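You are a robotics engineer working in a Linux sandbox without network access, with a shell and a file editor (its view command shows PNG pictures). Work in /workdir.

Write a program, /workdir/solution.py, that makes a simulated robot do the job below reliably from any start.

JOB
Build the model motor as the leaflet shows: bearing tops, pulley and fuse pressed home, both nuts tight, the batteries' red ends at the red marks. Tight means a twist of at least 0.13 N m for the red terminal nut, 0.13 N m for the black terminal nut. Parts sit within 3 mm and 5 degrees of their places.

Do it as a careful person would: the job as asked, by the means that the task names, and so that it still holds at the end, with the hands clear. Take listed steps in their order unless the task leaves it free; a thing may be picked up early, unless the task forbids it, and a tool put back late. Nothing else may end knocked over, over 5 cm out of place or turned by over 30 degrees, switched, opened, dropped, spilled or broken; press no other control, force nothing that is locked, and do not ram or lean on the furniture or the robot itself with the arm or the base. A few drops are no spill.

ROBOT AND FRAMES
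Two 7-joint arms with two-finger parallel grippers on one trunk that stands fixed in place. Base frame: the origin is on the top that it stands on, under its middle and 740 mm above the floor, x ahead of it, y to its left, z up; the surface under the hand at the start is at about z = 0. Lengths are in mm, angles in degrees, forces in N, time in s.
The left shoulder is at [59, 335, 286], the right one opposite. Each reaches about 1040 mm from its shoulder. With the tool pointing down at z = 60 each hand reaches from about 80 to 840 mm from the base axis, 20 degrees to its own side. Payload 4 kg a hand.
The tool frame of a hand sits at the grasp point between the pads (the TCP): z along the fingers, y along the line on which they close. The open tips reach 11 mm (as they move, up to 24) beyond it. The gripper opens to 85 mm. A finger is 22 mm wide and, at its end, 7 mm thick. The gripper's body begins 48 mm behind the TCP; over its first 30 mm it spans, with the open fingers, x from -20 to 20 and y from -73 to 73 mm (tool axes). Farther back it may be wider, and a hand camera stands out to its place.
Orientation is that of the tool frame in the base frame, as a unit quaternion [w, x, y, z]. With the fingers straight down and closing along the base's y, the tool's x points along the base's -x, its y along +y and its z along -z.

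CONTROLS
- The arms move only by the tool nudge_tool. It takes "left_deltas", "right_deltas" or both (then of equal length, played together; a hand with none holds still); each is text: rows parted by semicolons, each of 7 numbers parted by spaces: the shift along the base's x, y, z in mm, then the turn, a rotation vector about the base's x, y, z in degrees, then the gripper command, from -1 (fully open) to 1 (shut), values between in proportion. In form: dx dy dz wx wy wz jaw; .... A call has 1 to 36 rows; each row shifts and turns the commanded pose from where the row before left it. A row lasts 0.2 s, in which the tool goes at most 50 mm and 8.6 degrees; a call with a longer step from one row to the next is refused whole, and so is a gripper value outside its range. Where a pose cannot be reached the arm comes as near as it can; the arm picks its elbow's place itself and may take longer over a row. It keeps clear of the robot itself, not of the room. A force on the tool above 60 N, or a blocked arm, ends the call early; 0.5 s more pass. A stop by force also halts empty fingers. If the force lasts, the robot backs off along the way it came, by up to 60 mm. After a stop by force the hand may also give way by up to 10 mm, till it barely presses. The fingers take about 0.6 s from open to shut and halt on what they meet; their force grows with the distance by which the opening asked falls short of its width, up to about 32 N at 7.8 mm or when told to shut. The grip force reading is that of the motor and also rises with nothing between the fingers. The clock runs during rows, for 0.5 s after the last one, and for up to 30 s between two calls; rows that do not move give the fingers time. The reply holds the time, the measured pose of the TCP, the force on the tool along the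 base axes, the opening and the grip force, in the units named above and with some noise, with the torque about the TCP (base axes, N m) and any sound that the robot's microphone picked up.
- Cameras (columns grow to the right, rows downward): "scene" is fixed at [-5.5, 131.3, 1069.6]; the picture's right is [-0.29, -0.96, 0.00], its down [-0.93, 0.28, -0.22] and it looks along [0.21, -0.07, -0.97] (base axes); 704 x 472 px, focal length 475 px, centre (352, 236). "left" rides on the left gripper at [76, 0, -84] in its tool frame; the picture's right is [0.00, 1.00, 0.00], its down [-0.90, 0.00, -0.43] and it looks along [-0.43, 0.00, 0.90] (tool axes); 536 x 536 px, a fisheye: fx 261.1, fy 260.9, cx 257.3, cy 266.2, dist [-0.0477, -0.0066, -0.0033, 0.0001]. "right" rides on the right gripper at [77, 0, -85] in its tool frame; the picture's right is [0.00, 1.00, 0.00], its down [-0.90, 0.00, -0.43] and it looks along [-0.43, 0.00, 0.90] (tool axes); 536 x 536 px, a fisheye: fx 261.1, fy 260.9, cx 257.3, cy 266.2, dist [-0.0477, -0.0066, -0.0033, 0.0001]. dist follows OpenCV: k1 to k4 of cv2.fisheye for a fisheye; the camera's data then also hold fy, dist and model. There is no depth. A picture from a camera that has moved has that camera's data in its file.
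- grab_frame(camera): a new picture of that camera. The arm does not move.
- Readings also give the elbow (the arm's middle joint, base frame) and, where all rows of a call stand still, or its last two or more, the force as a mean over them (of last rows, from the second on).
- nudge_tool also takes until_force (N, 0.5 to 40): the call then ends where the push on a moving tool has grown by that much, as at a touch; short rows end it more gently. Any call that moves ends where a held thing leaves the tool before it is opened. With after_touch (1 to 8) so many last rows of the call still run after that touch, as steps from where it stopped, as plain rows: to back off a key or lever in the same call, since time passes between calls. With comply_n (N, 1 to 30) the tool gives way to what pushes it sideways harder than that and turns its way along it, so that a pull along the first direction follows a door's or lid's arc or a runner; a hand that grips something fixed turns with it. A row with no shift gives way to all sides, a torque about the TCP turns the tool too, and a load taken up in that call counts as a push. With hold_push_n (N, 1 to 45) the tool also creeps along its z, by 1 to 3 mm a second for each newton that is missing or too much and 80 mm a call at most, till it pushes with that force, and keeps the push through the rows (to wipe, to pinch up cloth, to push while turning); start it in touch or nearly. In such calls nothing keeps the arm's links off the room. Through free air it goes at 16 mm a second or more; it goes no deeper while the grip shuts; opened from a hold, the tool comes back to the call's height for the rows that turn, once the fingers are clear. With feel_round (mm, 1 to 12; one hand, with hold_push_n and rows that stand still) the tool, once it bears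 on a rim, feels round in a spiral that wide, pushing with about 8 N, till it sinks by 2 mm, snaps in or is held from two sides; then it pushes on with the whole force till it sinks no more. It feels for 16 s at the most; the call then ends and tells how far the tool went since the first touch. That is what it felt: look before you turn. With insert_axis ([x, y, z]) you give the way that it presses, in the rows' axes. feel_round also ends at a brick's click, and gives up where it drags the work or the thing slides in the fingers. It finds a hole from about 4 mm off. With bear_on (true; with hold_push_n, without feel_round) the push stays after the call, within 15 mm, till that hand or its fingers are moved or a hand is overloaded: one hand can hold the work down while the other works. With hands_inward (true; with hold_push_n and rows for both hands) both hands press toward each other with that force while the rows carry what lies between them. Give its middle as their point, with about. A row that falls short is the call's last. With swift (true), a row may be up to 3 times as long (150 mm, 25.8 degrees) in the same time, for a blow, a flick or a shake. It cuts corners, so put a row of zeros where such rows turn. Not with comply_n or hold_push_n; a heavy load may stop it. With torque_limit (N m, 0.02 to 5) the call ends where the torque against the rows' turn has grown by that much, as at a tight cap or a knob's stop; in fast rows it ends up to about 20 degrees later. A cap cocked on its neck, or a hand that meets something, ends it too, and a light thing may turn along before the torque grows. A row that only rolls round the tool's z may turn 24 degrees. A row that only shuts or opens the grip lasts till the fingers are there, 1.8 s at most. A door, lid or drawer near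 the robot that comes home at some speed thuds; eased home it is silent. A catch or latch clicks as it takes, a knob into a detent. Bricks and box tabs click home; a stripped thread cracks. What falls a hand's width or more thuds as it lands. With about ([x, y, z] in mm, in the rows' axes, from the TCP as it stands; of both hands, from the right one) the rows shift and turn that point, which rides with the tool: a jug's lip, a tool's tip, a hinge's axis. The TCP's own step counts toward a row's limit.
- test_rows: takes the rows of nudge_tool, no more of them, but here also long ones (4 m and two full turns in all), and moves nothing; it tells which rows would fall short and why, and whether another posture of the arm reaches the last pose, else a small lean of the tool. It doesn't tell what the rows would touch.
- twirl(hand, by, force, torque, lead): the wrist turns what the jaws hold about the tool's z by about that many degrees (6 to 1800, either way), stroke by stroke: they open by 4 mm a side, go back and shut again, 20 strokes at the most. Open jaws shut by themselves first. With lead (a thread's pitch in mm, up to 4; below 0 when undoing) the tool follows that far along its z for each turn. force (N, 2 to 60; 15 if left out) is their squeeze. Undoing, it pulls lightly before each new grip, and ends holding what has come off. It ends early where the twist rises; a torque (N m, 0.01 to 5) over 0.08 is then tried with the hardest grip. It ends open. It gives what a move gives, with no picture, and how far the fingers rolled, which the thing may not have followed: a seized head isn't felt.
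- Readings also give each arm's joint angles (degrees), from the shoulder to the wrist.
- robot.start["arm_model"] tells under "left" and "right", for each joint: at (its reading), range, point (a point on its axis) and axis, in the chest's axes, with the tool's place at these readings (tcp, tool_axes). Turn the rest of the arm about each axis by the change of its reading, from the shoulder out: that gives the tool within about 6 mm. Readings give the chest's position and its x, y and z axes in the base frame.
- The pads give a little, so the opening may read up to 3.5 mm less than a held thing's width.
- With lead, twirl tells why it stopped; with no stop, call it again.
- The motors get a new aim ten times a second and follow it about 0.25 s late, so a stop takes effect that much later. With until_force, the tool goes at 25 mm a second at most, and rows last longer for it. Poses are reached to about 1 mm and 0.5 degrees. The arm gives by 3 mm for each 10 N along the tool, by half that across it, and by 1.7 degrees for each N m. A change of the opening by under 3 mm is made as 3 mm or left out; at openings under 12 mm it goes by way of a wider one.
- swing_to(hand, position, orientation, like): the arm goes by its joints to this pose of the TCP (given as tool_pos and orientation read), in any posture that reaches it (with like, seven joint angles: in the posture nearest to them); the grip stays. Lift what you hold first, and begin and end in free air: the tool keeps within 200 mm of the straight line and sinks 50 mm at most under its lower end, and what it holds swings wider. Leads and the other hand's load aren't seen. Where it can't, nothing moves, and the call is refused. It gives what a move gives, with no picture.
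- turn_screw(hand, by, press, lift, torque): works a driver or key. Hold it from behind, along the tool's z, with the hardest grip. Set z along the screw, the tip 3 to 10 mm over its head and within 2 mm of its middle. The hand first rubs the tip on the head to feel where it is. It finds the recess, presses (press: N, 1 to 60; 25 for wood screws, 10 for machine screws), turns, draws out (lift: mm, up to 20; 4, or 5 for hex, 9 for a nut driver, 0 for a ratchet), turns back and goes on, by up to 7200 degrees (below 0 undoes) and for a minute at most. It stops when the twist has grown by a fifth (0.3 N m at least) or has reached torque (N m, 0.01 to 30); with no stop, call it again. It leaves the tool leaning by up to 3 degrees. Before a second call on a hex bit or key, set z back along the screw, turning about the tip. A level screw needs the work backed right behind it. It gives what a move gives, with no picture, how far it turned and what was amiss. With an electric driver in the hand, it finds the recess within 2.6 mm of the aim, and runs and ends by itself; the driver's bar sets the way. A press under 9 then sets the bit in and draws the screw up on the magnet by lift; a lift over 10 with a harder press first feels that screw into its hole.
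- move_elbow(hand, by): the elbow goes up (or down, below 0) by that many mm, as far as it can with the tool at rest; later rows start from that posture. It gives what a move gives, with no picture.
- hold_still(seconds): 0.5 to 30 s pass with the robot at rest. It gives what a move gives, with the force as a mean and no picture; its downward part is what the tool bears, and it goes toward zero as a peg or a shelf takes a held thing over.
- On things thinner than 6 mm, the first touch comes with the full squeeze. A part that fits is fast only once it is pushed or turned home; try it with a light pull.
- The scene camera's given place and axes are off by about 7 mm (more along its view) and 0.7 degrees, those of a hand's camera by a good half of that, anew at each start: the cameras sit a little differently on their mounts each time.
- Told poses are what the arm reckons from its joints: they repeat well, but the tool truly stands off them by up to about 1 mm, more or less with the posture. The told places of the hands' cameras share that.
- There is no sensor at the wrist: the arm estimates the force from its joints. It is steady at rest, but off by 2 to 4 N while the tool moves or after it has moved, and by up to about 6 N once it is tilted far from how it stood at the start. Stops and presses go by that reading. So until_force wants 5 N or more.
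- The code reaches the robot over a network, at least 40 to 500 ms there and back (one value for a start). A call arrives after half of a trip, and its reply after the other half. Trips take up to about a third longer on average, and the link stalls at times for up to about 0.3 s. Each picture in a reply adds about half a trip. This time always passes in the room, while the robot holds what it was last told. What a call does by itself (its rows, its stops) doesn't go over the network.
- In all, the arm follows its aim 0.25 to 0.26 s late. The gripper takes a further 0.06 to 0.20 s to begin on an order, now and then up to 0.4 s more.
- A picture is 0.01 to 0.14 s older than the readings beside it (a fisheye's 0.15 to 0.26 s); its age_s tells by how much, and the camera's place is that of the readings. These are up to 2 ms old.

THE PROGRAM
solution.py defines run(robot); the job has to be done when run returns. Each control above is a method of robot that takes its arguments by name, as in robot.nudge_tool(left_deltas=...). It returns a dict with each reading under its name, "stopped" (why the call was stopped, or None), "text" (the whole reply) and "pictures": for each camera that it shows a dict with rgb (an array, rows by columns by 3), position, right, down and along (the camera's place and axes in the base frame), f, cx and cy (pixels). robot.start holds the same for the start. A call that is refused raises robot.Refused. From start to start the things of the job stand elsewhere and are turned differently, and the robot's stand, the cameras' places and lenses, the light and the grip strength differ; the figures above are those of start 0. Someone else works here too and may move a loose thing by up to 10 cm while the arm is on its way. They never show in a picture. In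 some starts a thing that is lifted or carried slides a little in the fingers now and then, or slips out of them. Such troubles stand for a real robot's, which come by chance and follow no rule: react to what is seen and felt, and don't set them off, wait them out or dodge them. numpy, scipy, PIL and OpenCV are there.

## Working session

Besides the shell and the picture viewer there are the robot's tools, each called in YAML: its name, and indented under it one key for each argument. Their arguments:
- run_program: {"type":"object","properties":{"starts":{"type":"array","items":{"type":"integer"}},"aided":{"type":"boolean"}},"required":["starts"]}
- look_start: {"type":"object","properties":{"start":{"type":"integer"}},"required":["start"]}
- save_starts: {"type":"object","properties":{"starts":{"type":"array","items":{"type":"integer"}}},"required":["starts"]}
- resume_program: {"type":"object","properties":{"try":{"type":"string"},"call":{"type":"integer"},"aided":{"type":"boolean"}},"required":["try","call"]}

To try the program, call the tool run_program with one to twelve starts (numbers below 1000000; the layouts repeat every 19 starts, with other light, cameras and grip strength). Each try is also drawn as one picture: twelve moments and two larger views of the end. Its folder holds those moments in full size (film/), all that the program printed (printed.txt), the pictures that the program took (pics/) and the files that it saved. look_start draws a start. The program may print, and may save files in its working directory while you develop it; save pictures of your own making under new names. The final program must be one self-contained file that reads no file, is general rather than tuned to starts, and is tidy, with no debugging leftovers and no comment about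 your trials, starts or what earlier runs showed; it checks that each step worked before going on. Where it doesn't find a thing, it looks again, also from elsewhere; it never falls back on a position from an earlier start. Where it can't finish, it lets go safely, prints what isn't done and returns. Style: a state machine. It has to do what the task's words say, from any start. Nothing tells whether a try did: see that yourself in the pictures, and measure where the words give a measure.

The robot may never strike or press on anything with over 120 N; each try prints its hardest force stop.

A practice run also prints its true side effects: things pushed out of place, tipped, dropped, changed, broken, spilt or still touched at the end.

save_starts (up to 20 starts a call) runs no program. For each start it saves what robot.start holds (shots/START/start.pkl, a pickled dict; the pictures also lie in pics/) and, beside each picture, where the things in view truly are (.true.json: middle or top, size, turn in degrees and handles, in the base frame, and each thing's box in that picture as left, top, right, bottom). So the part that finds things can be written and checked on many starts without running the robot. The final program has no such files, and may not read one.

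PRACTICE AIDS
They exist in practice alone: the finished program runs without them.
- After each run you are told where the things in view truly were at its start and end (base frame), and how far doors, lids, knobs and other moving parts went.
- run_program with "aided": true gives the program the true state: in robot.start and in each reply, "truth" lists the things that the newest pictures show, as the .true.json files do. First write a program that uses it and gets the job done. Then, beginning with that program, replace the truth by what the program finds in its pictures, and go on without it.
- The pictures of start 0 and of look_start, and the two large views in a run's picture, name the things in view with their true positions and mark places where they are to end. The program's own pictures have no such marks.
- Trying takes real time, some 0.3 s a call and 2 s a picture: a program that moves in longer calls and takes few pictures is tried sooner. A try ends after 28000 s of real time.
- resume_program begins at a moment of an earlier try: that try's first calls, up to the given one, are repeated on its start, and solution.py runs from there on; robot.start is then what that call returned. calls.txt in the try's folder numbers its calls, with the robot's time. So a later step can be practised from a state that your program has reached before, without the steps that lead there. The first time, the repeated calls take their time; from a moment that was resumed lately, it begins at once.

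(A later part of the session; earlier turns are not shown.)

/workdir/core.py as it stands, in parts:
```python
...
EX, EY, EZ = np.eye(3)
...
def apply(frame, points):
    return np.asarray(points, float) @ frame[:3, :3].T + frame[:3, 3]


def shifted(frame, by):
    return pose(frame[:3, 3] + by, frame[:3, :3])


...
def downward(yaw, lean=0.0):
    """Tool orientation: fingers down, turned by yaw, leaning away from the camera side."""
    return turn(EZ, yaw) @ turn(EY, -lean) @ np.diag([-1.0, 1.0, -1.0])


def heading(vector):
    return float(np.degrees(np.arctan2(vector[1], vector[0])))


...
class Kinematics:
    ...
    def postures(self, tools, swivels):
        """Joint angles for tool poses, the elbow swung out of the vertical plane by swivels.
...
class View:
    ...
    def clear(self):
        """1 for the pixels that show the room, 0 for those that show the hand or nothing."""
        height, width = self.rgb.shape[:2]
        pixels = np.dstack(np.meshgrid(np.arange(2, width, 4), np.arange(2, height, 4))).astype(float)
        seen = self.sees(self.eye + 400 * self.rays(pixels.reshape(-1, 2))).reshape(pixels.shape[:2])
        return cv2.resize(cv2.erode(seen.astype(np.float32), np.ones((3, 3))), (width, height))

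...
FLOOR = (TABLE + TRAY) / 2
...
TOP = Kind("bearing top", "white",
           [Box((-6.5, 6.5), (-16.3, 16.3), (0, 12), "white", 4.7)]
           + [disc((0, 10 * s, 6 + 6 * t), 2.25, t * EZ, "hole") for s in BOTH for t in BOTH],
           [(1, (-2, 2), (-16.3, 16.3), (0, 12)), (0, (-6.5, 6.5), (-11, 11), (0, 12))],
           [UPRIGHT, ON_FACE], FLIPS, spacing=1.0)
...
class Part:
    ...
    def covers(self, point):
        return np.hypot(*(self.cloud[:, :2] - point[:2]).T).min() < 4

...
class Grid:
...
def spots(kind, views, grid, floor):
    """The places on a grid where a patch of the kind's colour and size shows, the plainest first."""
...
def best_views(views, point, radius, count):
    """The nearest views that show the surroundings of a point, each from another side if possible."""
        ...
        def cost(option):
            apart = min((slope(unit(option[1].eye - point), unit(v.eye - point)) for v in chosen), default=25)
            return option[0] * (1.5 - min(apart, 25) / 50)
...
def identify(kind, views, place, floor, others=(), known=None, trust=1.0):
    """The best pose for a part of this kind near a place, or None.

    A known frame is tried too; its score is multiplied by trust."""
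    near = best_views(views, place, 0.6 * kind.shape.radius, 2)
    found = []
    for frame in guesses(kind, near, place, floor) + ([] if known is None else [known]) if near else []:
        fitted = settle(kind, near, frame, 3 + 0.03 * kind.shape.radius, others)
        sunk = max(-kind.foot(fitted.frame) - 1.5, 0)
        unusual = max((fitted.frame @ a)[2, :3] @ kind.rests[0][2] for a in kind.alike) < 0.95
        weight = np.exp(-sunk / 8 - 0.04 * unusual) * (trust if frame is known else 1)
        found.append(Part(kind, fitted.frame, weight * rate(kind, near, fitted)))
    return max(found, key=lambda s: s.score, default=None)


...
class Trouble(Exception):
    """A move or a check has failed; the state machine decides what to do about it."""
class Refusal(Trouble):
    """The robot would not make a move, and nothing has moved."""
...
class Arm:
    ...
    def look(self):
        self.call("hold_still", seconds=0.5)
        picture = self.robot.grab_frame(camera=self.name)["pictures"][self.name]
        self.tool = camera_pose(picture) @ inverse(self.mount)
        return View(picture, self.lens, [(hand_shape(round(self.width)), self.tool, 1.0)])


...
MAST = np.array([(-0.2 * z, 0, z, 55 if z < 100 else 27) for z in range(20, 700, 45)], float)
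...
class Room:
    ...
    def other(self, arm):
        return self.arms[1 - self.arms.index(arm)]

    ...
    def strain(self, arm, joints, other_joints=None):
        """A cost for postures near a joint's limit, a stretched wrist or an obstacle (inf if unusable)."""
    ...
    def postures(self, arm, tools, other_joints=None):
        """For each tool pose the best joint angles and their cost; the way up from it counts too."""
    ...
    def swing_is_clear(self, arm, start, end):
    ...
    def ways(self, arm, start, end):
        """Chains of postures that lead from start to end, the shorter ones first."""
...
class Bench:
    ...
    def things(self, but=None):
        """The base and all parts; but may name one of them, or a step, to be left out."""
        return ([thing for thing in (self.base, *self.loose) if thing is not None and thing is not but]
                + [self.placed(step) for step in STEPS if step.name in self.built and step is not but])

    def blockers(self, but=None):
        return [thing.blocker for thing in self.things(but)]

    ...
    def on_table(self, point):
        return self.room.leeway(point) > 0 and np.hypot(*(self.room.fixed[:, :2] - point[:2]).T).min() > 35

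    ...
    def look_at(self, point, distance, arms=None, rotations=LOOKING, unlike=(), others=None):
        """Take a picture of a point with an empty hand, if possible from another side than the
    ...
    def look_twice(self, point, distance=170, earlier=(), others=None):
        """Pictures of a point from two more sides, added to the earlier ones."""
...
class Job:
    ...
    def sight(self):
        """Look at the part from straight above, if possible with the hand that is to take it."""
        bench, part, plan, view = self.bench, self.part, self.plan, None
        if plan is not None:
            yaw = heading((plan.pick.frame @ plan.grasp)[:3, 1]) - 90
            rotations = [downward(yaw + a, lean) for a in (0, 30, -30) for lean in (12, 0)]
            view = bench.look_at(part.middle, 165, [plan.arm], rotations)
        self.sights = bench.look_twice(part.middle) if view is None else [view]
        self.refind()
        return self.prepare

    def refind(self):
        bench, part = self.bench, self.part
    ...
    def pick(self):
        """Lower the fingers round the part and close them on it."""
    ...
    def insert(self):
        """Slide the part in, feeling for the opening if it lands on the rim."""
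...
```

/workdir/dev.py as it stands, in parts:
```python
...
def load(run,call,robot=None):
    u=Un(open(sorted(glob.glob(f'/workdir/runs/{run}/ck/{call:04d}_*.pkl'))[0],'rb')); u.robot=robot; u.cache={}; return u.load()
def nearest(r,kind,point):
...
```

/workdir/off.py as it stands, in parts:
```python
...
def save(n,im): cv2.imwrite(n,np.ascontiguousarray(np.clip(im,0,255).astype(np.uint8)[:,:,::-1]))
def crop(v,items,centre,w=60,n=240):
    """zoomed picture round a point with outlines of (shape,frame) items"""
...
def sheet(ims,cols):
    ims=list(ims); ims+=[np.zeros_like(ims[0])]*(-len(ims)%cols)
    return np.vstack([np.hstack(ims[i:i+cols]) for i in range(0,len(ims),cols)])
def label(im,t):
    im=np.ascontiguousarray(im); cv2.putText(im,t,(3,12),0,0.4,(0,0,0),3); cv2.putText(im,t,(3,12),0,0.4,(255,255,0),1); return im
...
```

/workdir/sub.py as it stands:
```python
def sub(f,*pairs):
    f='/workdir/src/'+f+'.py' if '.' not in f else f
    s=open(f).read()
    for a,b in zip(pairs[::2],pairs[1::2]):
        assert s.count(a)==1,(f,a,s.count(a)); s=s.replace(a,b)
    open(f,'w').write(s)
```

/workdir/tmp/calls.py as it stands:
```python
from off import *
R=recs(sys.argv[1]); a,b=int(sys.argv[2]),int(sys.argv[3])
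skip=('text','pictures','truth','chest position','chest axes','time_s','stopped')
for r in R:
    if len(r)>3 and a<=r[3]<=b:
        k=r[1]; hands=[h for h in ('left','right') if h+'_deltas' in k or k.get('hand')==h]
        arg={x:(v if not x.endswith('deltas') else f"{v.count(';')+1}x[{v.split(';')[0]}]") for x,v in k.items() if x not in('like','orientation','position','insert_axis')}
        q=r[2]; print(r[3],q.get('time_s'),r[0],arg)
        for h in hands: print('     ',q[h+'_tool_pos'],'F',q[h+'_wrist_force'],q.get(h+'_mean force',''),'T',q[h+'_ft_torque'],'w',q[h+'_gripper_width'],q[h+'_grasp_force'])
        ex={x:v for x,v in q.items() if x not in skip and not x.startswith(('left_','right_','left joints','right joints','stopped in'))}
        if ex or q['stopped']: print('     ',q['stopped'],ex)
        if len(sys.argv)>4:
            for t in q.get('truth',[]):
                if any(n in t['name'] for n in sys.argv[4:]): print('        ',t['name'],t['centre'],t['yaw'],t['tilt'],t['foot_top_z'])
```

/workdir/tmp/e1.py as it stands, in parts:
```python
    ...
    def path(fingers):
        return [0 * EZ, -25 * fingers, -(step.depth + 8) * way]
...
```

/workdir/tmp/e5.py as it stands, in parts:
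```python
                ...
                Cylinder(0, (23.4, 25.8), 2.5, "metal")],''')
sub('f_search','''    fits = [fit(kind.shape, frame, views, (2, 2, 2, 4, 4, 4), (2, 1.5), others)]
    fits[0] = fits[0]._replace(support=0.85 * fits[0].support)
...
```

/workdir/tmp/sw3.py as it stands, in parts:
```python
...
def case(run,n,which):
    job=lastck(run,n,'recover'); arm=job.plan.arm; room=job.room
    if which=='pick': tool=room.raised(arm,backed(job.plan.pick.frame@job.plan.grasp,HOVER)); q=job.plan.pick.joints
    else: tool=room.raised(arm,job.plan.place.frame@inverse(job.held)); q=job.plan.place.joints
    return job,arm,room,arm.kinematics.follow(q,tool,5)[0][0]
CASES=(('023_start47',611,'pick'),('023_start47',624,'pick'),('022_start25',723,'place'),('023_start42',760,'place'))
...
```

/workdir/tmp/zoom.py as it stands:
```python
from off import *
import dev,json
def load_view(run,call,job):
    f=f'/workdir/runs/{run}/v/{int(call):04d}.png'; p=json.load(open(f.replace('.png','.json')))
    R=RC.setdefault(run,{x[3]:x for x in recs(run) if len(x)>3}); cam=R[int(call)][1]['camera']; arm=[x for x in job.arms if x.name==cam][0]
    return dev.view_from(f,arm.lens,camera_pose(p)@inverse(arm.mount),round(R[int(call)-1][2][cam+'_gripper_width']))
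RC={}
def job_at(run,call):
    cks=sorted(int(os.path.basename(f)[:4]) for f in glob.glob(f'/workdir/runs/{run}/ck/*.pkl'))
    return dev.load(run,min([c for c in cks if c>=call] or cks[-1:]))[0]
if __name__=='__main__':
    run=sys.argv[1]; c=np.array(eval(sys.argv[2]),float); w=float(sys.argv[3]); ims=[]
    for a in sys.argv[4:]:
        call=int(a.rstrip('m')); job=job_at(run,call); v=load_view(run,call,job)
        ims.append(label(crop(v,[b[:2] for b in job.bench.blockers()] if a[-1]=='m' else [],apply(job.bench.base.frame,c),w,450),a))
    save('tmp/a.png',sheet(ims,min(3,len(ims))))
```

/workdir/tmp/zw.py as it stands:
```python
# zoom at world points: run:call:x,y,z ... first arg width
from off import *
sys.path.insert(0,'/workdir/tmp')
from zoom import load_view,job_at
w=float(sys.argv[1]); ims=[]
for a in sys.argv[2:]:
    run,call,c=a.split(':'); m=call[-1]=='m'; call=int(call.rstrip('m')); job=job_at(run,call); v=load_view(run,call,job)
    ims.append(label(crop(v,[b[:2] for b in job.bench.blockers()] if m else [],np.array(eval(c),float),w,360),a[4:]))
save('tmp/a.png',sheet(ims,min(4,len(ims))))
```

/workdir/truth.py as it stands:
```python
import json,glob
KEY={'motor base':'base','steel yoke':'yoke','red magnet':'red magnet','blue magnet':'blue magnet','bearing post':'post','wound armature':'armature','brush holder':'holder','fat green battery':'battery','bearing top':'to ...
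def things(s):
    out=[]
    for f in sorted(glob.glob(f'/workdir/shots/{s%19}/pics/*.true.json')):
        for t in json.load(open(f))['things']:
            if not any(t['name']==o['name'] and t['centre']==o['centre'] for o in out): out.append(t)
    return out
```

```bash
cd /workdir && cat > tmp/e9.py <<'E'
import sys; sys.path.insert(0,'/workdir')
from sub import sub
sub('h_room','''        self.fixed = np.vstack([MAST, pedestals])
''','''        self.fixed = np.vstack([MAST, pedestals])
        self.unreached = {arm: np.zeros((0, 7)) for arm in arms}
''','''        """A cost for postures near a joint's limit, a stretched wrist or an obstacle (inf if unusable)."""
''','''        """A cost for postures near a joint's limit, a straight wrist or an obstacle, behind the mast,
        or like one to which no way was found; inf if unusable."""
''','''np.maximum(1 - joints[:, 3] / 45, 0) * 4)
''','''np.maximum(1 - joints[:, 3] / 45, 0) * 4
                + np.maximum(joints[:, 0] - 105, 0) / 10
                + 4 * (cdist(joints, self.unreached[arm], "chebyshev") < 30).sum(1))
''','clear.min() > min(20, clear[0] - 2, clear[-1] - 2)','clear.min() > min(18, 0.7 * clear[0] - 1, 0.7 * clear[-1] - 1)',
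'''        ends = [self.postures(arm, [shifted(tool, EZ * 120)], self.other(arm).joints) for tool in tools]
        if all(np.isfinite(cost[0]) for _, cost in ends):
            yield [joints[0] for joints, _ in ends] + [end]
''','''        chance, folded = np.random.default_rng(0), np.array([0, -1, 0, 1, 0, 0, 0])
        for spread in np.linspace(5, 40, 400):
            vias = np.linspace(start, end, 6)[[1, 4]] + spread * (chance.normal(size=(2, 7)) + folded)
            if (self.strain(arm, vias, self.other(arm).joints) < 1.5).all():
                yield [*vias, end]
''','''        raise Refusal(f"there is no free way''','''        self.unreached[arm] = np.vstack([self.unreached[arm], joints])
        raise Refusal(f"there is no free way''')
E
python tmp/e9.py; cat > tmp/sw4.py <<'E'
from off import *
sys.path.insert(0,'/workdir/tmp')
from sw3 import *
for c in CASES:
    job,arm,room,end=case(*c); room.unreached={a:np.zeros((0,7)) for a in job.arms}; t0=time.time(); ok=[]
    for i,way in enumerate(room.ways(arm,arm.joints,end)):
        if all(room.swing_is_clear(arm,a,b) for a,b in zip([arm.joints]+way,way)): ok.append((i,len(way)))
    print(c,i,len(ok),ok[:8],round(time.time()-t0,1))
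E
./py tmp/sw4.py
```

```text
('023_start47', 611, 'pick') 167 24 [(2, 2), (3, 2), (5, 2), (7, 2), (9, 2), (10, 2), (11, 2), (23, 2)] 0.9
('023_start47', 624, 'pick') 168 26 [(2, 2), (3, 2), (5, 2), (7, 2), (9, 2), (10, 2), (11, 2), (23, 2)] 1.0
('022_start25', 723, 'place') 133 12 [(33, 3), (38, 3), (43, 3), (49, 3), (50, 3), (51, 3), (54, 3), (60, 3)] 0.7
('023_start42', 760, 'place') 38 0 [] 0.6
```

```bash
cd /workdir && cat > tr <<'E'
#!/bin/bash
# tr run [before] : the lines before each TROUBLE
./lg $1 0 99999 "== (sight|prepare|approach|choose|carry|insert|recover|take|pick)|steady|base 0\.[5-9]|stop |first|stock" | grep -B${2:-5} TROUBLE | cut -c1-150
E
chmod +x tr; python - <<'E'
import sys; sys.path.insert(0,'/workdir')
from sub import sub
sub('k_job','''        bench, part, plan, view = self.bench, self.part, self.plan, None
        if plan is not None:
            yaw = heading((plan.pick.frame @ plan.grasp)[:3, 1]) - 90
            rotations = [downward(yaw + a, lean) for a in (0, 30, -30) for lean in (12, 0)]
            view = bench.look_at(part.middle, 165, [plan.arm], rotations)
        self.sights = bench.look_twice(part.middle) if view is None else [view]
''','''        bench, part, plan, view = self.bench, self.part, self.plan, None
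        if plan is not None:
            yaw = heading((plan.pick.frame @ plan.grasp)[:3, 1]) - 90
            rotations = [downward(yaw + a, lean) for a in (0, 30, -30) for lean in (12, 0)]
            view = bench.look_at(part.middle, 165, [plan.arm], rotations)
        self.sights = [view]
        if view is None:
            view = bench.look_at(part.middle, 165, rotations=[downward(yaw, 12) for yaw in range(0, 360, 30)])
            self.sights = bench.look_twice(part.middle, earlier=filter(None, [view]))
''','''"""Look at the part from straight above, if possible with the hand that is to take it."""''',
'''"""Look at the part from above with the hand that is to take it; if there is none yet, from three sides."""''')
sub('f_search','near = best_views(views, place, 0.6 * kind.shape.radius, 2)','near = best_views(views, place, 0.6 * kind.shape.radius, 2 if known is None else 3)')
sub('/workdir/dev.py','u.robot=robot; u.cache={}; return u.load()','''u.robot=robot; u.cache={}; job,name=u.load()
    if not hasattr(job.room,'unreached'): job.room.unreached={a:np.zeros((0,7)) for a in job.arms}
    return job,name''')
E
for s in 39 42 45 48; do echo "=== $s"; ./tr 023_start$s 5 | head -26; done
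```

```text
=== 39
422 T part err [ 0.8 0.5 -0.4] tilt 0 0
422 plan left 3.82 32.0 46 [60, 30] [-13.4 0. 23. ] STAGE
430 refind (0.44, ([ 389.5, -317.6, 10.7]), ([1., 2.]), 3.6)
430 T part err [-34.2 -63.5 -0.4] tilt 0 0
434 closed 0.0 32.0 [-0.3 1. -0.1]
436 TROUBLE the fingers did not close on the part
443 refind (0.0, ([ 390.9, -320.8, 11.8]), ([3.6, 0.8]), 5.0)
443 TROUBLE the part is not where it was
=== 42
200 plan left 0.44 32.0 46 [3, 0] [-0. 0. 47.3] 
206 refind (0.59, ([ 343.5, -275. , 32. ]), ([1.6, 2.2]), 5.4)
206 T part err [-0.3 -0.8 0.4] tilt 0 0
210 closed 31.8 32.0 [0.5 0. 0.7]
212 grasp 0.25 [-0.08 -0.34 0. ]
214 TROUBLE the fingers did not close on the part
--
222 plan right 0.31 14.0 28 [0, 0] [ 0. 0. 48.2] 
228 refind (0.8, ([296.8, 169.5, 32.7]), ([1.3, 0.2]), 6.3)
228 T part err [-0.3 -0.4 -0.5] tilt 0 0
232 closed 14.1 14.0 [ 0.1 -0.4 -0.2]
234 grasp 0.26 [ 0.02 -0.2 -0.01]
236 TROUBLE the fingers did not close on the part
--
445 plan right 3.8 32.0 46 [44, 45] [-11.1 0. 25.5] STAGE
453 refind (0.71, ([ 308. , -370.4, 11.7]), ([4.1, 1. ]), 5.0)
453 T part err [ 0.1 -0.6 -0.2] tilt 0 0
457 closed 32.9 32.0 [-1.4 0.3 -3.5]
459 grasp 0.29 [-1.15 -0.11 -0.01]
462 TROUBLE the fingers did not close on the part
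--
752 T part err [-0.1 -0.5 0.3] tilt 180 180
756 closed 18.9 18.6 [-0.9 0.4 -0.1]
758 grasp 0.77 [ 0.4 -0.33 0. ]
758 T inhand [ 0.7 0.2 -0. ] tilt 180 180
759 == set_down black nut
=== 45
274 plan right 0.7 32.0 46 [13, 15] [-3.9 0. 51. ] 
280 refind (0.76, ([ 383.8, -329.6, 31. ]), ([2.2, 0.5]), 4.4)
280 T part err [-0.2 -0.6 -0. ] tilt 0 2
284 closed 32.0 32.0 [0.6 0.8 0.1]
286 grasp 0.28 [ 1.18 -0.02 0.01]
288 TROUBLE the fingers did not close on the part
--
735 closed 18.4 18.6 [ 0.4 -0.2 0.4]
737 grasp 0.65 [ 0.83 -0.22 0. ]
737 T inhand [-0.3 -1.3 0.5] tilt 9 9
738 == set_down black nut
740 HEARD thud
740 TROUBLE the left arm was stopped (left hand): the held thing left the tool; the commanded pose is now the measured one
=== 48
357 short 1.4 of 6.0 [ 0.51 -0.78]
358 HEARD snap
360 == verify rear bearing top
368 check rear bearing top [(0.79, 0.6), (0.73, 0.6), (0.72, 0.7)] [-0.2 -0.5 0. ]
377 refind (0.34, ([ 225.6, -244.4, -0. ]), ([13.7, 89.4]), -6.2)
377 TROUBLE the part is not where it was
--
423 plan left 5.22 32.6 47 [0, 0] [-18.4 0. 6. ] STAGE
428 refind (0.45, ([ 223.9, -214.5, 8. ]), ([1.8, 2.7]), 1.0)
428 T part err [-143.6 -315.6 -61.5] tilt 0 90
431 touched [ 0.9 -0.8 -6.2] 4.47 7.59
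433 closed 0.0 32.6 [ 1.1 -0.8 -8.7]
435 TROUBLE the fingers did not close on the part
441 refind (0.55, ([ 227.5, -215.1, 8.2]), ([11.9, 89.1]), 2.0)
441 T part err [-140. -317. -57.] tilt 0 0
441 plan left 2.09 13.0 27 [0, 0] [ 0. -0. 33.] 
447 refind (0.33, ([ 225.4, -215.2, 0. ]), ([ 6.1, 89.7]), -6.6)
447 TROUBLE the part is not where it was
```

```bash
cd /workdir && grep -n "bearing top" runs/023_start48/log.txt | grep stock | cut -c1-300 | head; ./lg 023_start48 368 470 "steady|base 0|first|stop |T |== (sight|prepare|choose|recover|take|appr)" | head -30;  ./py tmp/zw.py 110 023_start48:377:225,-244,5 023_start48:423:224,-214,5 023_start48:428:224,-214,5 023_start48:441:224,-214,5
```

```text
4:[72 137s] stock [('bearing top', 0.52, array([ 227., -242.,    5.])), ('brush holder', 0.5, array([ 284., -159.,   27.]))] []
221:[378 359s] == take_stock front bearing top
222:[378 359s] stock [] ['bearing top']
223:[392 365s] stock [('bearing top', 0.51, array([ 226., -240.,   18.]))] []
224:[402 372s] stock [('bearing top', 0.53, array([ 227., -217.,   17.]))] []
298:[436 673s] == take_stock front bearing top
312:[448 686s] == take_stock front bearing top
313:[448 686s] stock [] ['bearing top']
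314:[463 692s] stock [('bearing top', 0.44, array([259.,  40.,  23.]))] []
315:[473 700s] stock [('bearing top', 0.39, array([257.,  14.,  12.]))] []
368 check rear bearing top [(0.79, 0.6), (0.73, 0.6), (0.72, 0.7)] [-0.2 -0.5 0. ]
377 refind (0.34, ([ 225.6, -244.4, -0. ]), ([13.7, 89.4]), -6.2)
377 TROUBLE the part is not where it was
378 stock [] ['bearing top']
392 stock [('bearing top', 0.51, ([ 226., -240., 18.]))] []
402 stock [('bearing top', 0.53, ([ 227., -217., 17.]))] []
412 stock [] []
417 refind (0.62, ([ 223.8, -216.1, 8.9]), ([13.1, 89.5]), 2.2)
417 plan left 5.18 32.6 47 [0, 0] [-21.6 0. 6. ] STAGE
423 refind (0.51, ([ 223.8, -215.6, 9. ]), ([2.5, 1.5]), 2.3)
423 plan left 5.22 32.6 47 [0, 0] [-18.4 0. 6. ] STAGE
428 refind (0.45, ([ 223.9, -214.5, 8. ]), ([1.8, 2.7]), 1.0)
428 == pick front bearing top
431 touched [ 0.9 -0.8 -6.2] 4.47 7.59
433 closed 0.0 32.6 [ 1.1 -0.8 -8.7]
435 TROUBLE the fingers did not close on the part
436 stock [] []
441 refind (0.55, ([ 227.5, -215.1, 8.2]), ([11.9, 89.1]), 2.0)
441 plan left 2.09 13.0 27 [0, 0] [ 0. -0. 33.] 
447 refind (0.33, ([ 225.4, -215.2, 0. ]), ([ 6.1, 89.7]), -6.6)
447 TROUBLE the part is not where it was
448 stock [] ['bearing top']
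463 stock [('bearing top', 0.44, ([259., 40., 23.]))] []
```

View /workdir/tmp/a.png

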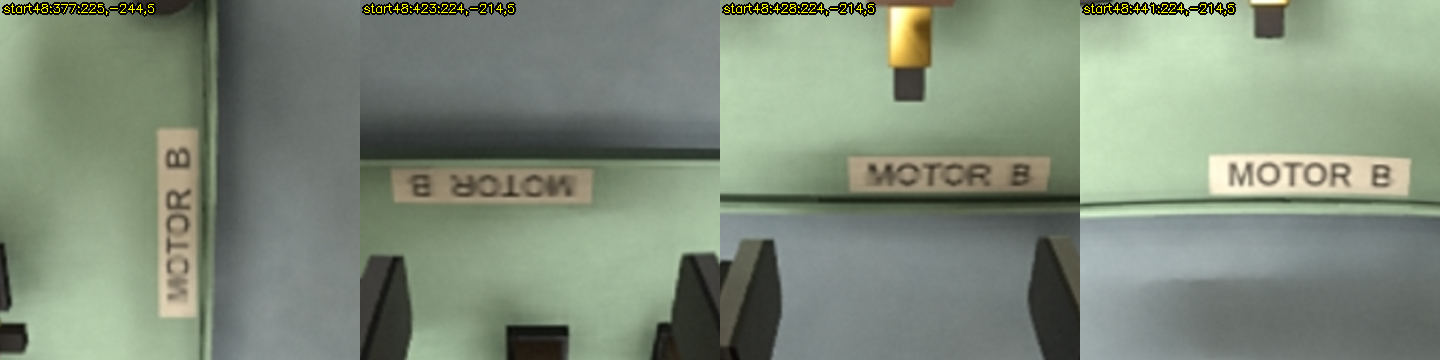

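```bash
cd /workdir && ./lg 023_start48 473 530 "steady|base 0|first|stop |T |== (sight|prepare|choose|recover|take|appr)" | head -12; cat > tmp/s1.py <<'E'
from off import *
import dev
job,name=dev.load('023_start48',72); b=job.bench; print(name,len(b.views),[(p.kind.name,round(p.score,2),np.round(p.middle)) for p in b.loose if p.kind is TOP])
known=[t for t in b.things() if t.kind is not TOP]
pl=[p for p in spots(TOP,b.views,b.ground,FLOOR) if b.on_table(p) and not any(t.covers(p) for t in known)][:14]
for p in pl:
    f=identify(TOP,b.views,p,FLOOR,[t.blocker for t in known]); print(np.round(p),f and (round(f.score,2),np.round(f.middle)))
ims=[]
for c in ((361,305,11),(347,-213,11)):
    for v in best_views(b.views,np.array(c,float),10,2): ims+=[crop(v,[],c,90,300)]
save('tmp/a.png',sheet(ims,4))
E
./py tmp/s1.py
```

```text
473 stock [('bearing top', 0.39, ([257., 14., 12.]))] []
483 stock [] ['bearing top']
502 stock [('bearing top', 0.48, ([539., 274., 8.]))] []
515 stock [('bearing top', 0.36, ([224., 304., 10.]))] []
527 stock [] []
take_stock 16 [('bearing top', np.float64(0.81), array([ 347., -212.,   11.])), ('bearing top', np.float64(0.52), array([ 227., -242.,    5.]))]
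[ 348. -211.    9.] (np.float64(0.81), array([ 347., -212.,   11.]))
[228. 305.   9.] (np.float64(0.39), array([224., 299.,  10.]))
[ 225. -247.    9.] (np.float64(0.52), array([ 227., -242.,    5.]))
[ 225. -208.    9.] (np.float64(0.45), array([ 226., -216.,    4.]))
[225. 272.   9.] (np.float64(0.36), array([223., 281.,   8.]))
[ 456. -298.    9.] (np.float64(0.27), array([ 456., -298.,    9.]))
[-30.  44.   9.] (np.float64(0.28), array([-38.,  38.,   8.]))
[27. 29.  9.] (np.float64(0.24), array([32., 29., 12.]))
[540. 572.   9.] None
[ 141. -535.    9.] None
[ 75. 572.   9.] (np.float64(0.11), array([ 73., 561.,   9.]))
[366. 308.   9.] (np.float64(0.67), array([360., 305.,  12.]))
[ 612. -220.    9.] (np.float64(0.21), array([ 604., -212.,    9.]))
[213. 470.   9.] None
```

View /workdir/tmp/a.png

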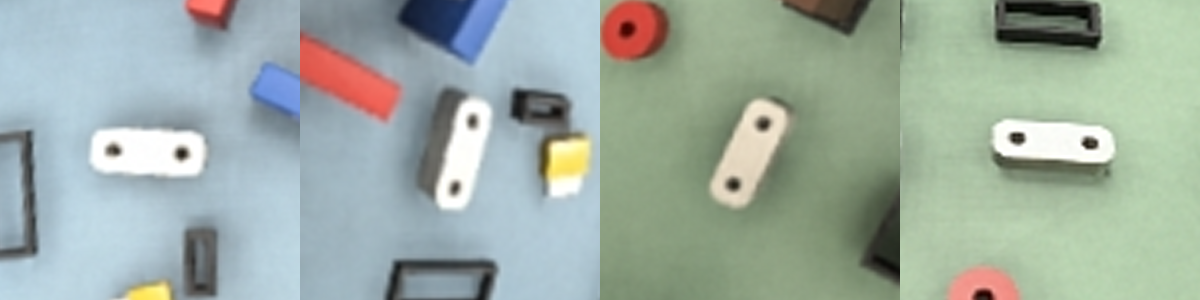

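```bash
cd /workdir && python - <<'E'
import sys; sys.path.insert(0,'/workdir')
from sub import sub
sub('f_search','''        found += filter(None, (identify(kind, views, place, floor, blockers)
                               for place in itertools.islice(places, 4 + 2 * wanted.count(kind))))
''','''        count = wanted.count(kind)
        for rank, place in enumerate(itertools.islice(places, 20)):
            if rank >= 3 + 2 * count and sum(p.kind is kind and p.score >= SURE for p in found) >= count:
                break
            found += filter(None, [identify(kind, views, place, floor, blockers)])
''','''class Part:
''','''# The score from which a find needs no closer look.
SURE = 0.6


class Part:
''')
sub('i_bench','CLUTTER_HEIGHT, SURE, SEATED = 12.0, 0.6, 2.6','CLUTTER_HEIGHT, SEATED = 12.0, 2.6')
sub('k_job','''        bench.decoys = [decoy for decoy in bench.decoys if decoy.misses > 1]
''','','''            self.failures[self.step.name] += 2
            raise Trouble("the part has not been found")''','''            self.failures[self.step.name] += 1
            self.bench.decoys = [decoy for decoy in self.bench.decoys if decoy.misses >= 2]
            raise Trouble("the part has not been found")''',
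'''            bench.loose.remove(part)
            self.hints = [part.middle]
            raise Trouble("the part is not where it was")''','''            bench.loose.remove(part)
            bench.decoys.append(part)
            self.hints = [part.middle]
            raise Trouble("the part is not where it was")''')
E
for s in 43 47 40; do echo "=== $s"; ./sl 023_start$s fuse "T in|refind|== pick|== set|== ver|HEARD (c|b)" | head -42; done
```

```text
=== 43
788 check black nut [(0.68, 0.1), (0.7, 0.7), (0.7, 0.7)] [ 0.1 0. -0. ]
794 plan right 4.43 18.8 33 [30, 30] [ 4.5 -24.9 2.8] STAGE
800 plan left 5.73 18.8 33 [0, 0] [ 0. 22.5 6.1] STAGE
811 touched [ 0. -1. -3.] 1.50 10.01
812 TROUBLE a finger met something on its way down
823 plan right 4.45 18.8 27 [30, 30] [ 4.5 -24.9 2.8] STAGE
834 touched [-1.7 -0.5 3. ] 9.02 3.64
836 closed 19.6 18.79 [-0.9 -0.4 2.1]
838 grasp 0.64 [-1.08 -0.09 -0. ]
843 hold 0.77 0.79 0.80 0.78 0.69 0.52 0.52 0.0
845 set -0.69
854 plan right 5.08 18.8 33 [52, 37] [ 0. -21.1 23.4] 
866 touched [-2. 0.5 0.4] 4.45 -0.84
868 closed 18.9 18.8 [-1.1 0.3 -0.5]
870 grasp 0.9 [-0.72 -0.17 0. ]
876 hold 0.74 0.23 0.30 0.29 0.27 0.23 0.32 -0.1
879 hold 0.82 0.34 0.28 0.27 0.24 0.33 0.45 -0.1
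880 lined [-0.24 1.03 0.4 ]
883 hold 0.79 0.31 0.01 0.01 -0.1
883 short 6.1 of 6.6 [0.32 0.67]
884 HEARD snap
886 hold 0.00 0.47 0.76 0.09 0.19 4.7
886 short -2.7 of 6.6 [0.18 1.45]
900 check fuse [(0.71, 1.0), (0.66, 3.0), (0.64, 2.0)] [-0. -1. 0.]
905 plan right 1.86 26.0 40 [0, 0] [ 0. 0. 19.9] 
915 closed 25.5 26.0 [-0.4 0.4 0.6]
917 grasp 0.67 [-0.39 -0.21 -0. ]
922 hold 0.71 0.71 0.28 0.14 0.14 0.07 0.11 0.1
925 hold 0.61 0.65 0.14 0.14 0.17 0.20 0.13 0.1
926 lined [-0.32 0.08 -0.17]
927 short 2.3 of 8.4 [ 0.59 -0.82]
941 check rear battery [(0.75, 1.2), (0.78, 1.8), (0.78, 1.7)] [-1.1 0.1 -0.1]
946 plan right 3.93 26.0 40 [8, 4] [-14.4 0. 21.1] 
952 plan right 3.7 26.0 40 [8, 4] [-7.2 0. 21.1] 
961 closed 25.5 26.0 [ 0. -0.4 0.1]
963 grasp 0.76 [-0.34 -0.16 0.02]
968 hold 0.71 0.70 0.22 0.14 0.18 0.23 0.22 0.1
971 hold 0.75 0.76 0.18 0.09 0.15 0.26 0.25 0.2
972 lined [-0.29 0.31 0.16]
973 short 1.4 of 8.4 [-0.67 0.23]
986 check front battery [(0.76, 1.2), (0.71, 1.4), (0.57, 4.5)] [ 0.2 -1.2 0. ]
986 == inspect None
=== 47
775 check black nut [(0.72, 0.0), (0.72, 0.4), (0.72, 0.3)] [-0. 0. -0.]
784 plan left 6.13 18.8 33 [0, 0] [ 0. -22.4 2.8] STAGE
793 touched [-0.2 0.4 -2.8] 1.89 9.76
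794 TROUBLE a finger met something on its way down
805 plan left 6.43 18.8 33 [0, 0] [ 0. 22.5 2.9] STAGE
814 touched [-0. 0.6 -2.8] 1.69 9.74
815 TROUBLE a finger met something on its way down
826 plan right 10.06 18.8 33 [45, 45] [ 0. 23.7 16.3] STAGE
838 touched [ 1.5 -0.3 -2.7] 1.26 10.34
840 TROUBLE a finger met something on its way down
852 TROUBLE the part is not where it was
877 plan left 2.33 18.8 33 [0, 0] [ 0. 22.5 6.1] STAGE
883 plan left 4.13 18.8 33 [5, 15] [ 3. 24.7 2.8] STAGE
892 closed 19.6 18.79 [-0. 0.6 -0.3]
894 grasp 0.65 [0.4 0.28 0. ]
899 hold 0.64 0.61 0.43 0.42 0.39 0.24 0.25 0.0
901 set -0.42
910 plan left 2.13 18.8 33 [0, 0] [ 0. -22.4 2.8] STAGE
921 touched [-0. -0.3 2.2] 6.92 -0.42
923 closed 19.6 18.79 [-0.1 -0.3 1. ]
925 grasp 0.71 [1.12 0.22 0.01]
930 hold 0.84 0.53 0.52 0.46 0.42 0.34 0.29 0.0
932 set 0.06
940 plan left 4.96 18.8 33 [52, 37] [ 0. -21.3 21.1] 
951 touched [-1.4 0.7 0.7] 6.56 -0.13
953 closed 0.0 18.8 [-0.7 0.6 0.1]
955 TROUBLE the fingers did not close on the part
962 TROUBLE the part is not where it was
982 plan left 4.96 18.8 33 [52, 37] [ 0. -21.3 21.1] 
993 touched [-1.1 0.1 0.8] 6.65 0.00
995 closed 18.9 18.8 [-0.4 -0.2 0.2]
997 grasp 0.84 [-0.35 0.22 0. ]
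1003 hold 0.64 0.34 0.33 0.09 0.28 0.28 0.40 -0.3
1007 hold 0.76 0.29 0.24 0.24 0.21 0.05 0.61 -0.4
1008 lined [ 0.31 0.03 -1.34]
1011 hold 0.79 0.08 0.01 0.00 -0.5
1011 short 6.2 of 6.6 [-0.18 -0.08]
1012 HEARD snap
1014 hold 0.47 0.60 0.04 2.0
1014 short -2.4 of 6.6 [-2.8 1.48]
1028 check fuse [(0.66, 1.5), (0.7, 1.9), (0.65, 3.1)] [-0.3 -1.4 -0. ]
1035 plan right 1.97 26.0 40 [0, 0] [ 7.2 0. 19.9] 
=== 40
906 check black nut [(0.56, 0.1), (0.58, 0.8), (0.58, 1.4)] [ 0. 0.1 -0. ]
910 plan left 2.54 18.8 33 [0, 0] [ 8.7 -22.4 2.8] STAGE
920 touched [-0.4 0.2 2.1] 6.74 4.77
922 closed 19.6 18.79 [-0.2 0.2 1.1]
924 grasp 0.61 [-0.08 0.02 -0.01]
926 TROUBLE the left arm was stopped in row 3 (left hand): the held thing left the tool; the commanded pose is now the measured one
953 plan right 5.71 6.0 20 [46, 45] [26. 0. 19.9] 
965 closed 6.0 6.0 [-1.3 2.5 0.1]
967 grasp 0.56 [-0.97 0.28 -0. ]
974 hold 0.80 0.71 0.61 0.60 0.61 0.62 0.60 -0.1
977 hold 0.74 0.64 0.64 0.61 0.63 0.64 0.64 -0.0
978 lined [ 0.95 -0.05 -0.26]
981 hold 0.72 0.66 0.49 0.53 0.55 -0.0
981 short 9.2 of 6.6 [1.2 0.37]
984 hold 0.56 0.62 0.63 3.0
984 short -0.0 of 6.6 [5.15 0.14]
999 check fuse [(0.41, 1.1), (0.48, 4.9), (0.43, 1.8)] [2.4 0.1 3.1]
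1009 check fuse [(0.26, 0.5), (0.55, 5.0), (0.38, 0.5)] [ 2.8 -0. 2.7]
1009 TROUBLE the part is not in its seat
1015 plan left 1.47 6.0 20 [5, 0] [ 4. 0. 28.2] 
1025 closed 5.6 6.0 [-1.3 0. 0.7]
1027 grasp 0.57 [-0.21 0.16 0. ]
1032 hold 0.58 0.42 0.36 0.32 0.14 0.12 0.13 -0.0
1035 hold 0.43 0.32 0.32 0.25 0.37 0.47 0.52 0.0
1036 lined [ 0.35 -0.51 -0.23]
1039 hold 0.53 0.43 0.36 0.0
1039 short 4.0 of 6.6 [ 0.01 -0.13]
1042 hold 0.52 0.50 0.0
1042 short 1.6 of 6.6 [ 3.94 -0.5 ]
1056 check fuse [(0.5, 0.3), (0.61, 3.7), (0.49, 1.0)] [ 3.4 -0.1 1.5]
1066 check fuse [(0.35, 0.5), (0.56, 4.1), (0.43, 1.7)] [3.6 0. 2.4]
1066 TROUBLE the part is not in its seat
1071 plan left 1.31 6.0 20 [2, 7] [24. 0. 9.3] STAGE
1077 plan left 1.59 6.0 20 [5, 8] [ 1. 0. 29.9] 
1086 closed 5.6 6.0 [ 0.1 0.3 -2. ]
1088 grasp 0.45 [1.18 0. 0. ]
1093 hold 0.00 0.02 0.01 0.00 0.00 0.01 0.01 3.0
1096 hold 0.07 0.23 0.14 0.17 0.14 0.12 0.11 2.9
1097 lined [ 0.34 -0.54 -0.43]
1100 hold 0.14 0.08 0.04 0.0
1100 short 4.9 of 6.6 [-0.19 -0.68]
1103 hold 0.11 0.33 0.31 2.9
```

```bash
cd /workdir && ./lg 023_start40 1100 1200 "steady|base 0|first|stop |T |== (sight|prepare|choose|recover|take|appr)" | head -30; ./py tmp/calls.py 023_start40 976 986 | cut -c1-200;  python - <<'E'
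import pickle,sys,glob
sys.path.insert(0,'/workdir')
from off import *
import dev
job,_=dev.load('023_start40',986); print(apply(job.bench.base.frame,(56,-52,25)))
E
ls runs/023_start40/v | awk -F. '$1>950 && $1<1125 && $2=="png"{printf $1" "}'
```

```text
1100 hold 0.14 0.08 0.04 0.0
1100 short 4.9 of 6.6 [-0.19 -0.68]
1103 hold 0.11 0.33 0.31 2.9
1103 short 3.7 of 6.6 [3.01 2.45]
1104 short -0.9 of 6.6 [0.63 6.14]
1105 HEARD snap
1107 == verify fuse
1118 check fuse [(0.64, 0.6), (0.6, 12.1), (0.64, 2.4)] [-0.4 0.1 0. ]
1125 refind (0.75, ([225.4, 378.4, 25.6]), ([8.9, 4.2]), 11.4)
1125 plan right 2.18 26.0 40 [11, 8] [ 2.6 0. 20.1] 
1131 refind (0.71, ([225.6, 378.6, 25. ]), ([1.1, 1.8]), 10.1)
1131 == pick rear battery
1135 closed 24.8 26.0 [-0.2 -0.2 0.2]
1137 grasp 0.65 [ 0.64 0.07 -0. ]
1138 == carry rear battery
1143 hold 0.46 0.44 0.13 0.14 0.14 0.18 0.19 0.0
1144 == insert rear battery
1146 hold 0.52 0.51 0.07 0.05 0.07 0.06 0.09 -0.0
1147 lined [-0.16 -0.12 0.83]
1150 hold 0.40 0.42 0.07 0.05 0.09 0.08 0.1
1150 short 12.2 of 8.4 [ 0.76 -0.16]
1153 hold 0.49 0.57 0.18 0.17 0.14 0.15 1.6
1153 short 12.2 of 8.4 [-1.9 -1.99]
1156 hold 0.42 0.43 0.39 0.16 0.4
1156 short 8.5 of 8.4 [-6.21 0.38]
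1157 TROUBLE the right arm was stopped in row 5 (right hand): the held thing left the tool; the commanded pose is now the measured one
1158 stock [] ['battery']
1173 stock [] ['battery']
1193 stock [] []
1199 refind (0.67, ([137.1, 24.7, 38. ]), ([12. , 4.1]), 24.0)
976 2458.2 hold_still {'seconds': 0.5}
977 None grab_frame {'camera': 'right'}
      None {'taken': ''}
978 2460.2 nudge_tool {'right_deltas': '3x[0.174 -0.025 -2.094 -0.058 -0.042 0.087 1.000]'}
      [278.0, -12.1, 50.6] F [2.8, 3.1, 4.5]  T [-0.3, 0.01, 0.71] w 5.6 29.0
979 2461.9 nudge_tool {'right_deltas': '9x[-0.104 0.004 -1.371 0.039 0.010 -0.035 1.000]', 'until_force': 6.0}
      [278.3, -11.8, 49.7] F [4.1, 4.0, 4.6]  T [-0.25, 0.02, 0.42] w 5.6 28.6
      stopped in row 4 (right hand): the force on the tool changed by as much as was asked; the commanded pose now lies on the row's line, as far along as the tool got {}
980 2463.2 hold_still {'seconds': 0.5}
981 None grab_frame {'camera': 'right'}
      None {'taken': ''}
982 2473.2 nudge_tool {'right_deltas': '3x[0.000 0.000 0.000 0.000 0.000 0.000 1.000]', 'hold_push_n': 28.0, 'feel_round': 2.5}
      [282.8, -12.1, 37.8] F [4.2, 4.3, 6.4] [5.63, 3.35, 14.86] T [-0.29, 0.12, 0.69] w 5.6 29.1
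      stopped in row 3 (right hand): it sank and bears again, or is held from two sides; the commanded pose is now the measured one {'the right tool went since the first touch': [4.4, -0.3, -11.2]}
983 2474.6 hold_still {'seconds': 0.5}
984 None grab_frame {'camera': 'right'}
      None {'taken': ''}
985 2478.5 nudge_tool {'right_deltas': '20x[0.001 -0.001 -1.200 0.000 0.000 0.000 1.000]', 'until_force': 28.0}
      [283.1, -12.0, 37.7] F [3.5, 3.9, 6.8]  T [-0.34, 0.28, 0.56] w 5.6 29.2
      stopped in row 12 (right hand): the force on the tool changed by as much as was asked; the commanded pose now lies on the row's line, as far along as the tool got {}
986 2480.2 nudge_tool {'right_deltas': '1x[0.000 0.000 0.000 0.000 0.000 0.000 0.694]'}
      [283.3, -12.1, 37.4] F [4.3, 3.1, 7.5] [4.09, 3.03, 7.55] T [-0.25, 0.15, 0.5] w 12.8 0.1
0953 0961 0967 0974 0977 0981 0984 0994 0999 1004 1009 1015 1021 1027 1032 1035 1039 1042 1051 1056 1061 1066 1071 1077 1082 1088 1093 1096 1100 1103 1113 1118 Traceback (most recent call last):
  File "<stdin>", line 5, in <module>
  File "/workdir/dev.py", line 45, in load
    u=Un(open(sorted(glob.glob(f'/workdir/runs/{run}/ck/{call:04d}_*.pkl'))[0],'rb')); u.robot=robot; u.cache={}; job,name=u.load()
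              ~~~~~~~~~~~~~~~~~~~~~~~~~~~~~~~~~~~~~~~~~~~~~~~~~~~~~~~~~~~~~^^^
IndexError: list index out of range
```

```bash
cd /workdir && cat > tmp/zb.py <<'E'
# zoom at base-frame points: width run x,y,z calls...
from off import *
sys.path.insert(0,'/workdir/tmp')
from zoom import load_view,job_at
w=float(sys.argv[1]); run=sys.argv[2]; c=np.array(eval(sys.argv[3]),float); ims=[]
for a in sys.argv[4:]:
    m=a[-1]=='m'; call=int(a.rstrip('m')); job=job_at(run,call); v=load_view(run,call,job)
    ims.append(label(crop(v,[b[:2] for b in job.bench.blockers()] if m else [],apply(job.bench.base.frame,c),w,280),a))
save('tmp/a.png',sheet(ims,min(5,len(ims))))
E
./py tmp/zb.py 70 023_start40 56,-52,27 977 981 984 994 999 1039 1042 1051 1082 1088 1096 1100 1103 1113 1118
```

```text
(no output)
```

View /workdir/tmp/a.png

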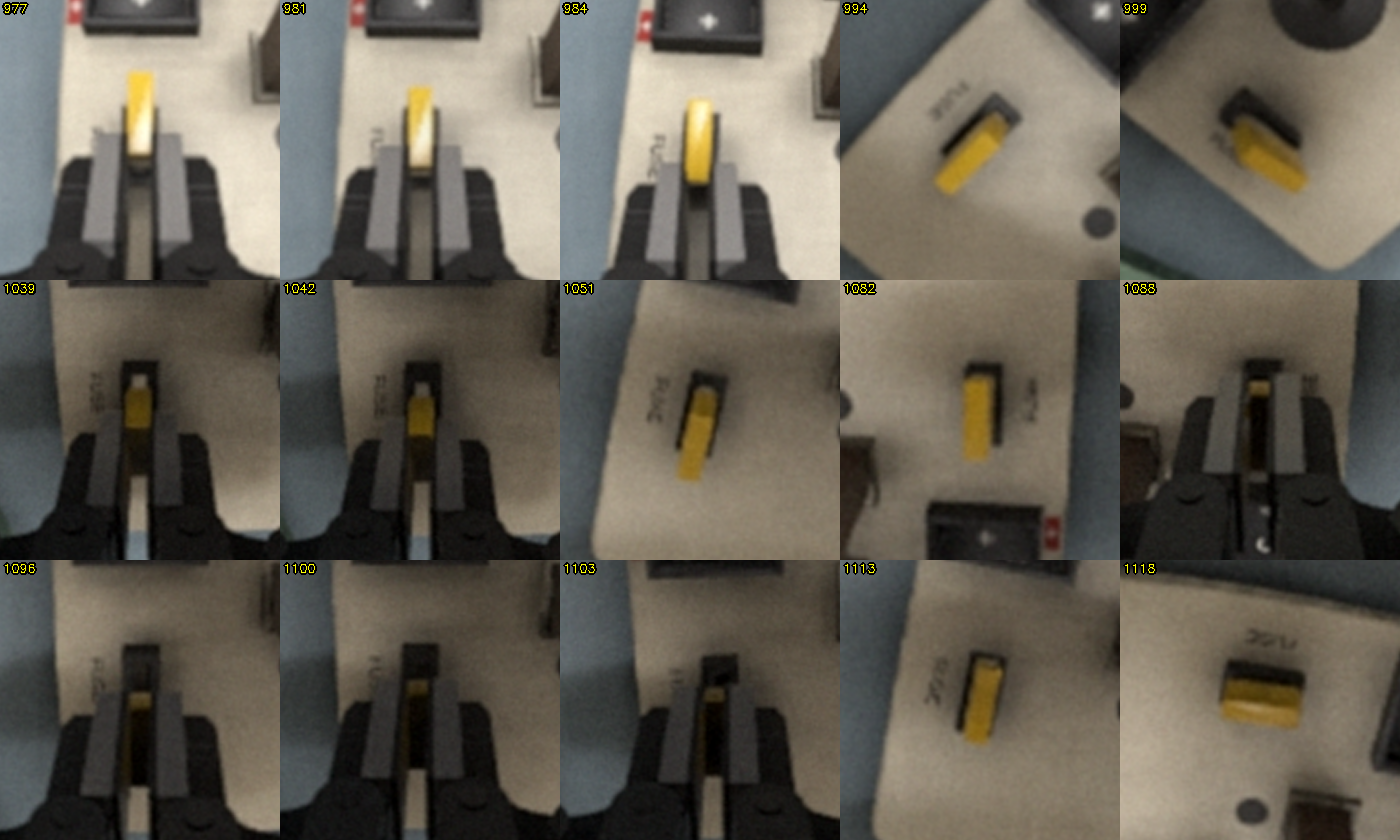

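```bash
cd /workdir && ./lg 023_start47 932 990 "steady|base 0|first|stop |T |== " | head -20; ./py tmp/calls.py 023_start47 948 955 | cut -c1-180; for s in 39 42 45 48; do echo $s; ./sl 023_start$s fuse "T in|refind|== |HEARD (c|b)|hold|lined" | sed -n '2,/check fuse/p' | cut -c1-70 | paste -sd'|' | cut -c1-700; done
```

```text
932 set 0.06
940 refind (1.01, ([150.2, -94.5, 4.3]), ([1. , 5.2]), 0.9)
940 plan left 4.96 18.8 33 [52, 37] [ 0. -21.3 21.1] 
947 refind (0.6, ([150.2, -94.5, 4.4]), ([1.2, 4.9]), 0.9)
951 touched [-1.4 0.7 0.7] 6.56 -0.13
953 closed 0.0 18.8 [-0.7 0.6 0.1]
955 TROUBLE the fingers did not close on the part
956 stock [] []
962 refind (0.0, ([151.4, -93.7, 3. ]), ([1.3, 0.3]), -0.0)
962 TROUBLE the part is not where it was
963 stock [] ['fuse']
977 stock [] []
982 refind (0.82, ([ 63.5, -114.1, 4.6]), ([1.3, 1.7]), 1.5)
982 plan left 4.96 18.8 33 [52, 37] [ 0. -21.3 21.1] 
989 refind (0.84, ([ 63.8, -113.9, 3.5]), ([0.6, 0.8]), 0.3)
948 2421.7 nudge_tool {'left_deltas': '1x[0.000 0.000 0.000 0.000 0.000 0.000 0.228]'}
      [202.0, -108.4, 51.8] F [0.1, 1.3, 1.0] [0.06, 1.28, 0.99] T [0.03, 0.02, 0.33] w 32.8 0.0
949 2422.6 nudge_tool {'left_deltas': '1x[-10.948 3.170 -9.226 -0.017 0.088 0.139 0.228]'}
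      [191.0, -105.7, 43.2] F [1.0, -0.3, 0.7]  T [0.22, 0.19, 0.2] w 32.8 0.2
950 2425.2 nudge_tool {'left_deltas': '10x[-2.295 0.657 -1.889 0.008 0.007 0.009 0.228]', 'until_force': 6.0}
      [168.2, -98.6, 23.8] F [1.0, 1.6, 1.2]  T [0.06, 0.02, 0.46] w 32.8 0.0
951 2427.2 nudge_tool {'left_deltas': '11x[-0.014 -0.048 -0.772 0.008 0.007 -0.038 0.228]', 'until_force': 6.0}
      [168.5, -98.5, 22.8] F [0.8, 1.0, 1.6]  T [0.19, 0.07, 0.32] w 32.8 0.4
      stopped in row 6 (left hand): the force on the tool changed by as much as was asked; the commanded pose now lies on the row's line, as far along as the tool got {}
952 2428.0 nudge_tool {'left_deltas': '1x[0.000 0.000 1.000 0.000 0.000 0.000 0.228]'}
      [168.5, -98.7, 23.8] F [1.4, 1.1, 0.5]  T [0.17, 0.15, 0.34] w 32.8 0.0
953 2429.3 nudge_tool {'left_deltas': '1x[0.000 0.000 0.000 0.000 0.000 0.000 1.000]'}
      [168.5, -98.6, 23.7] F [1.3, 1.0, 0.6] [1.32, 1.11, 0.56] T [0.17, 0.14, 0.33] w 0.0 23.2
954 2430.4 nudge_tool {'left_deltas': '1x[0.000 0.000 0.000 0.000 0.000 0.000 0.228]'}
      [168.5, -98.6, 23.7] F [1.4, 1.0, 0.5] [1.34, 1.11, 0.59] T [0.17, 0.15, 0.33] w 32.8 0.1
955 2432.3 nudge_tool {'left_deltas': '6x[5.769 -1.505 4.550 0.000 0.000 0.000 0.228]'}
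      [202.8, -106.9, 50.5] F [0.4, 0.2, -1.3]  T [0.2, 0.24, 0.13] w 32.8 0.0
39
719 plan left 2.38 18.8 33 [0, 0] [ 1.7 -22.4 2.8] STAGE|730 touched [-0.3 -0.7 3.6] 8.24 3.21|732 closed 19.5 18.79 [-0. -0.6 2.2]|734 grasp 0.77 [-0.88 0.23 -0. ]|741 set -0.38|749 plan right 5.1 18.8 33 [52, 37] [ 0. -21.3 21.1] |760 touched [-1.6 0.5 1. ] 6.91 -0.57|762 closed 18.8 18.8 [-0.5 0.9 0.4]|764 grasp 0.91 [0.57 0.28 0.01]|777 short 6.5 of 6.6 [0.06 0.39]|778 HEARD snap|780 short -3.2 of 6.6 [0.87 2.68]|795 check fuse [(0.67, 1.0), (0.58, 2.6), (0.65, 2.0)] [-0. -1. 0.]
42

45
918 plan right 2.54 18.8 27 [0, 0] [ 0. 22.9 2.9] STAGE|929 touched [-0.2 -0.9 2.4] 6.54 5.01|931 closed 18.9 18.8 [-0.2 -0.5 1.6]|933 grasp 0.71 [-0.25 -0.34 -0. ]|940 set -0.01|948 plan right 4.9 18.8 33 [60, 30] [ 0. -19.5 21.8] |955 plan right 4.94 18.8 33 [53, 37] [ 0. -21.3 21.1] |964 touched [-1.6 0.7 0.1] 5.91 0.02|966 closed 18.9 18.8 [-1. 0.6 -0.6]|968 grasp 0.88 [-0.61 -0.21 0. ]|981 short 6.0 of 6.6 [ 0.37 -0.31]|982 HEARD snap|984 short -3.5 of 6.6 [1.35 3. ]|997 check fuse [(0.74, 1.4), (0.76, 2.3), (0.65, 1.8)] [-0.3 -1.3 0. ]
48
826 plan left 2.34 18.8 33 [0, 0] [ 0. -22.5 2.9] STAGE|836 touched [ 0.2 -0.1 2.5] 7.00 4.50|838 closed 19.2 18.8 [ 0.2 -0.4 1.4]|840 grasp 0.65 [-2. 0.44 -0.01]|847 set -1.60|855 plan right 5.06 18.8 33 [53, 37] [ 0. -21.3 21.1] |866 touched [-0.9 -0.1 1. ] 6.84 0.00|868 closed 18.9 18.8 [ 0.2 -0.1 0.2]|870 grasp 0.9 [0.47 0.53 0.01]|872 REFUSED swing_to it found no way there; nothing moved|883 short 6.7 of 6.6 [0.43 0.37]|884 HEARD snap|886 short -1.0 of 6.6 [-0.47 0.44]|900 check fuse [(0.67, 1.1), (0.72, 1.9), (0.7, 1.2)] [-0.5 -0.9 0. ]awk: cmd. line:1: (sight|prepare|approach|choose|carry|insert|recover|take)|steady|base
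awk: cmd. line:1:        ^ syntax error
```

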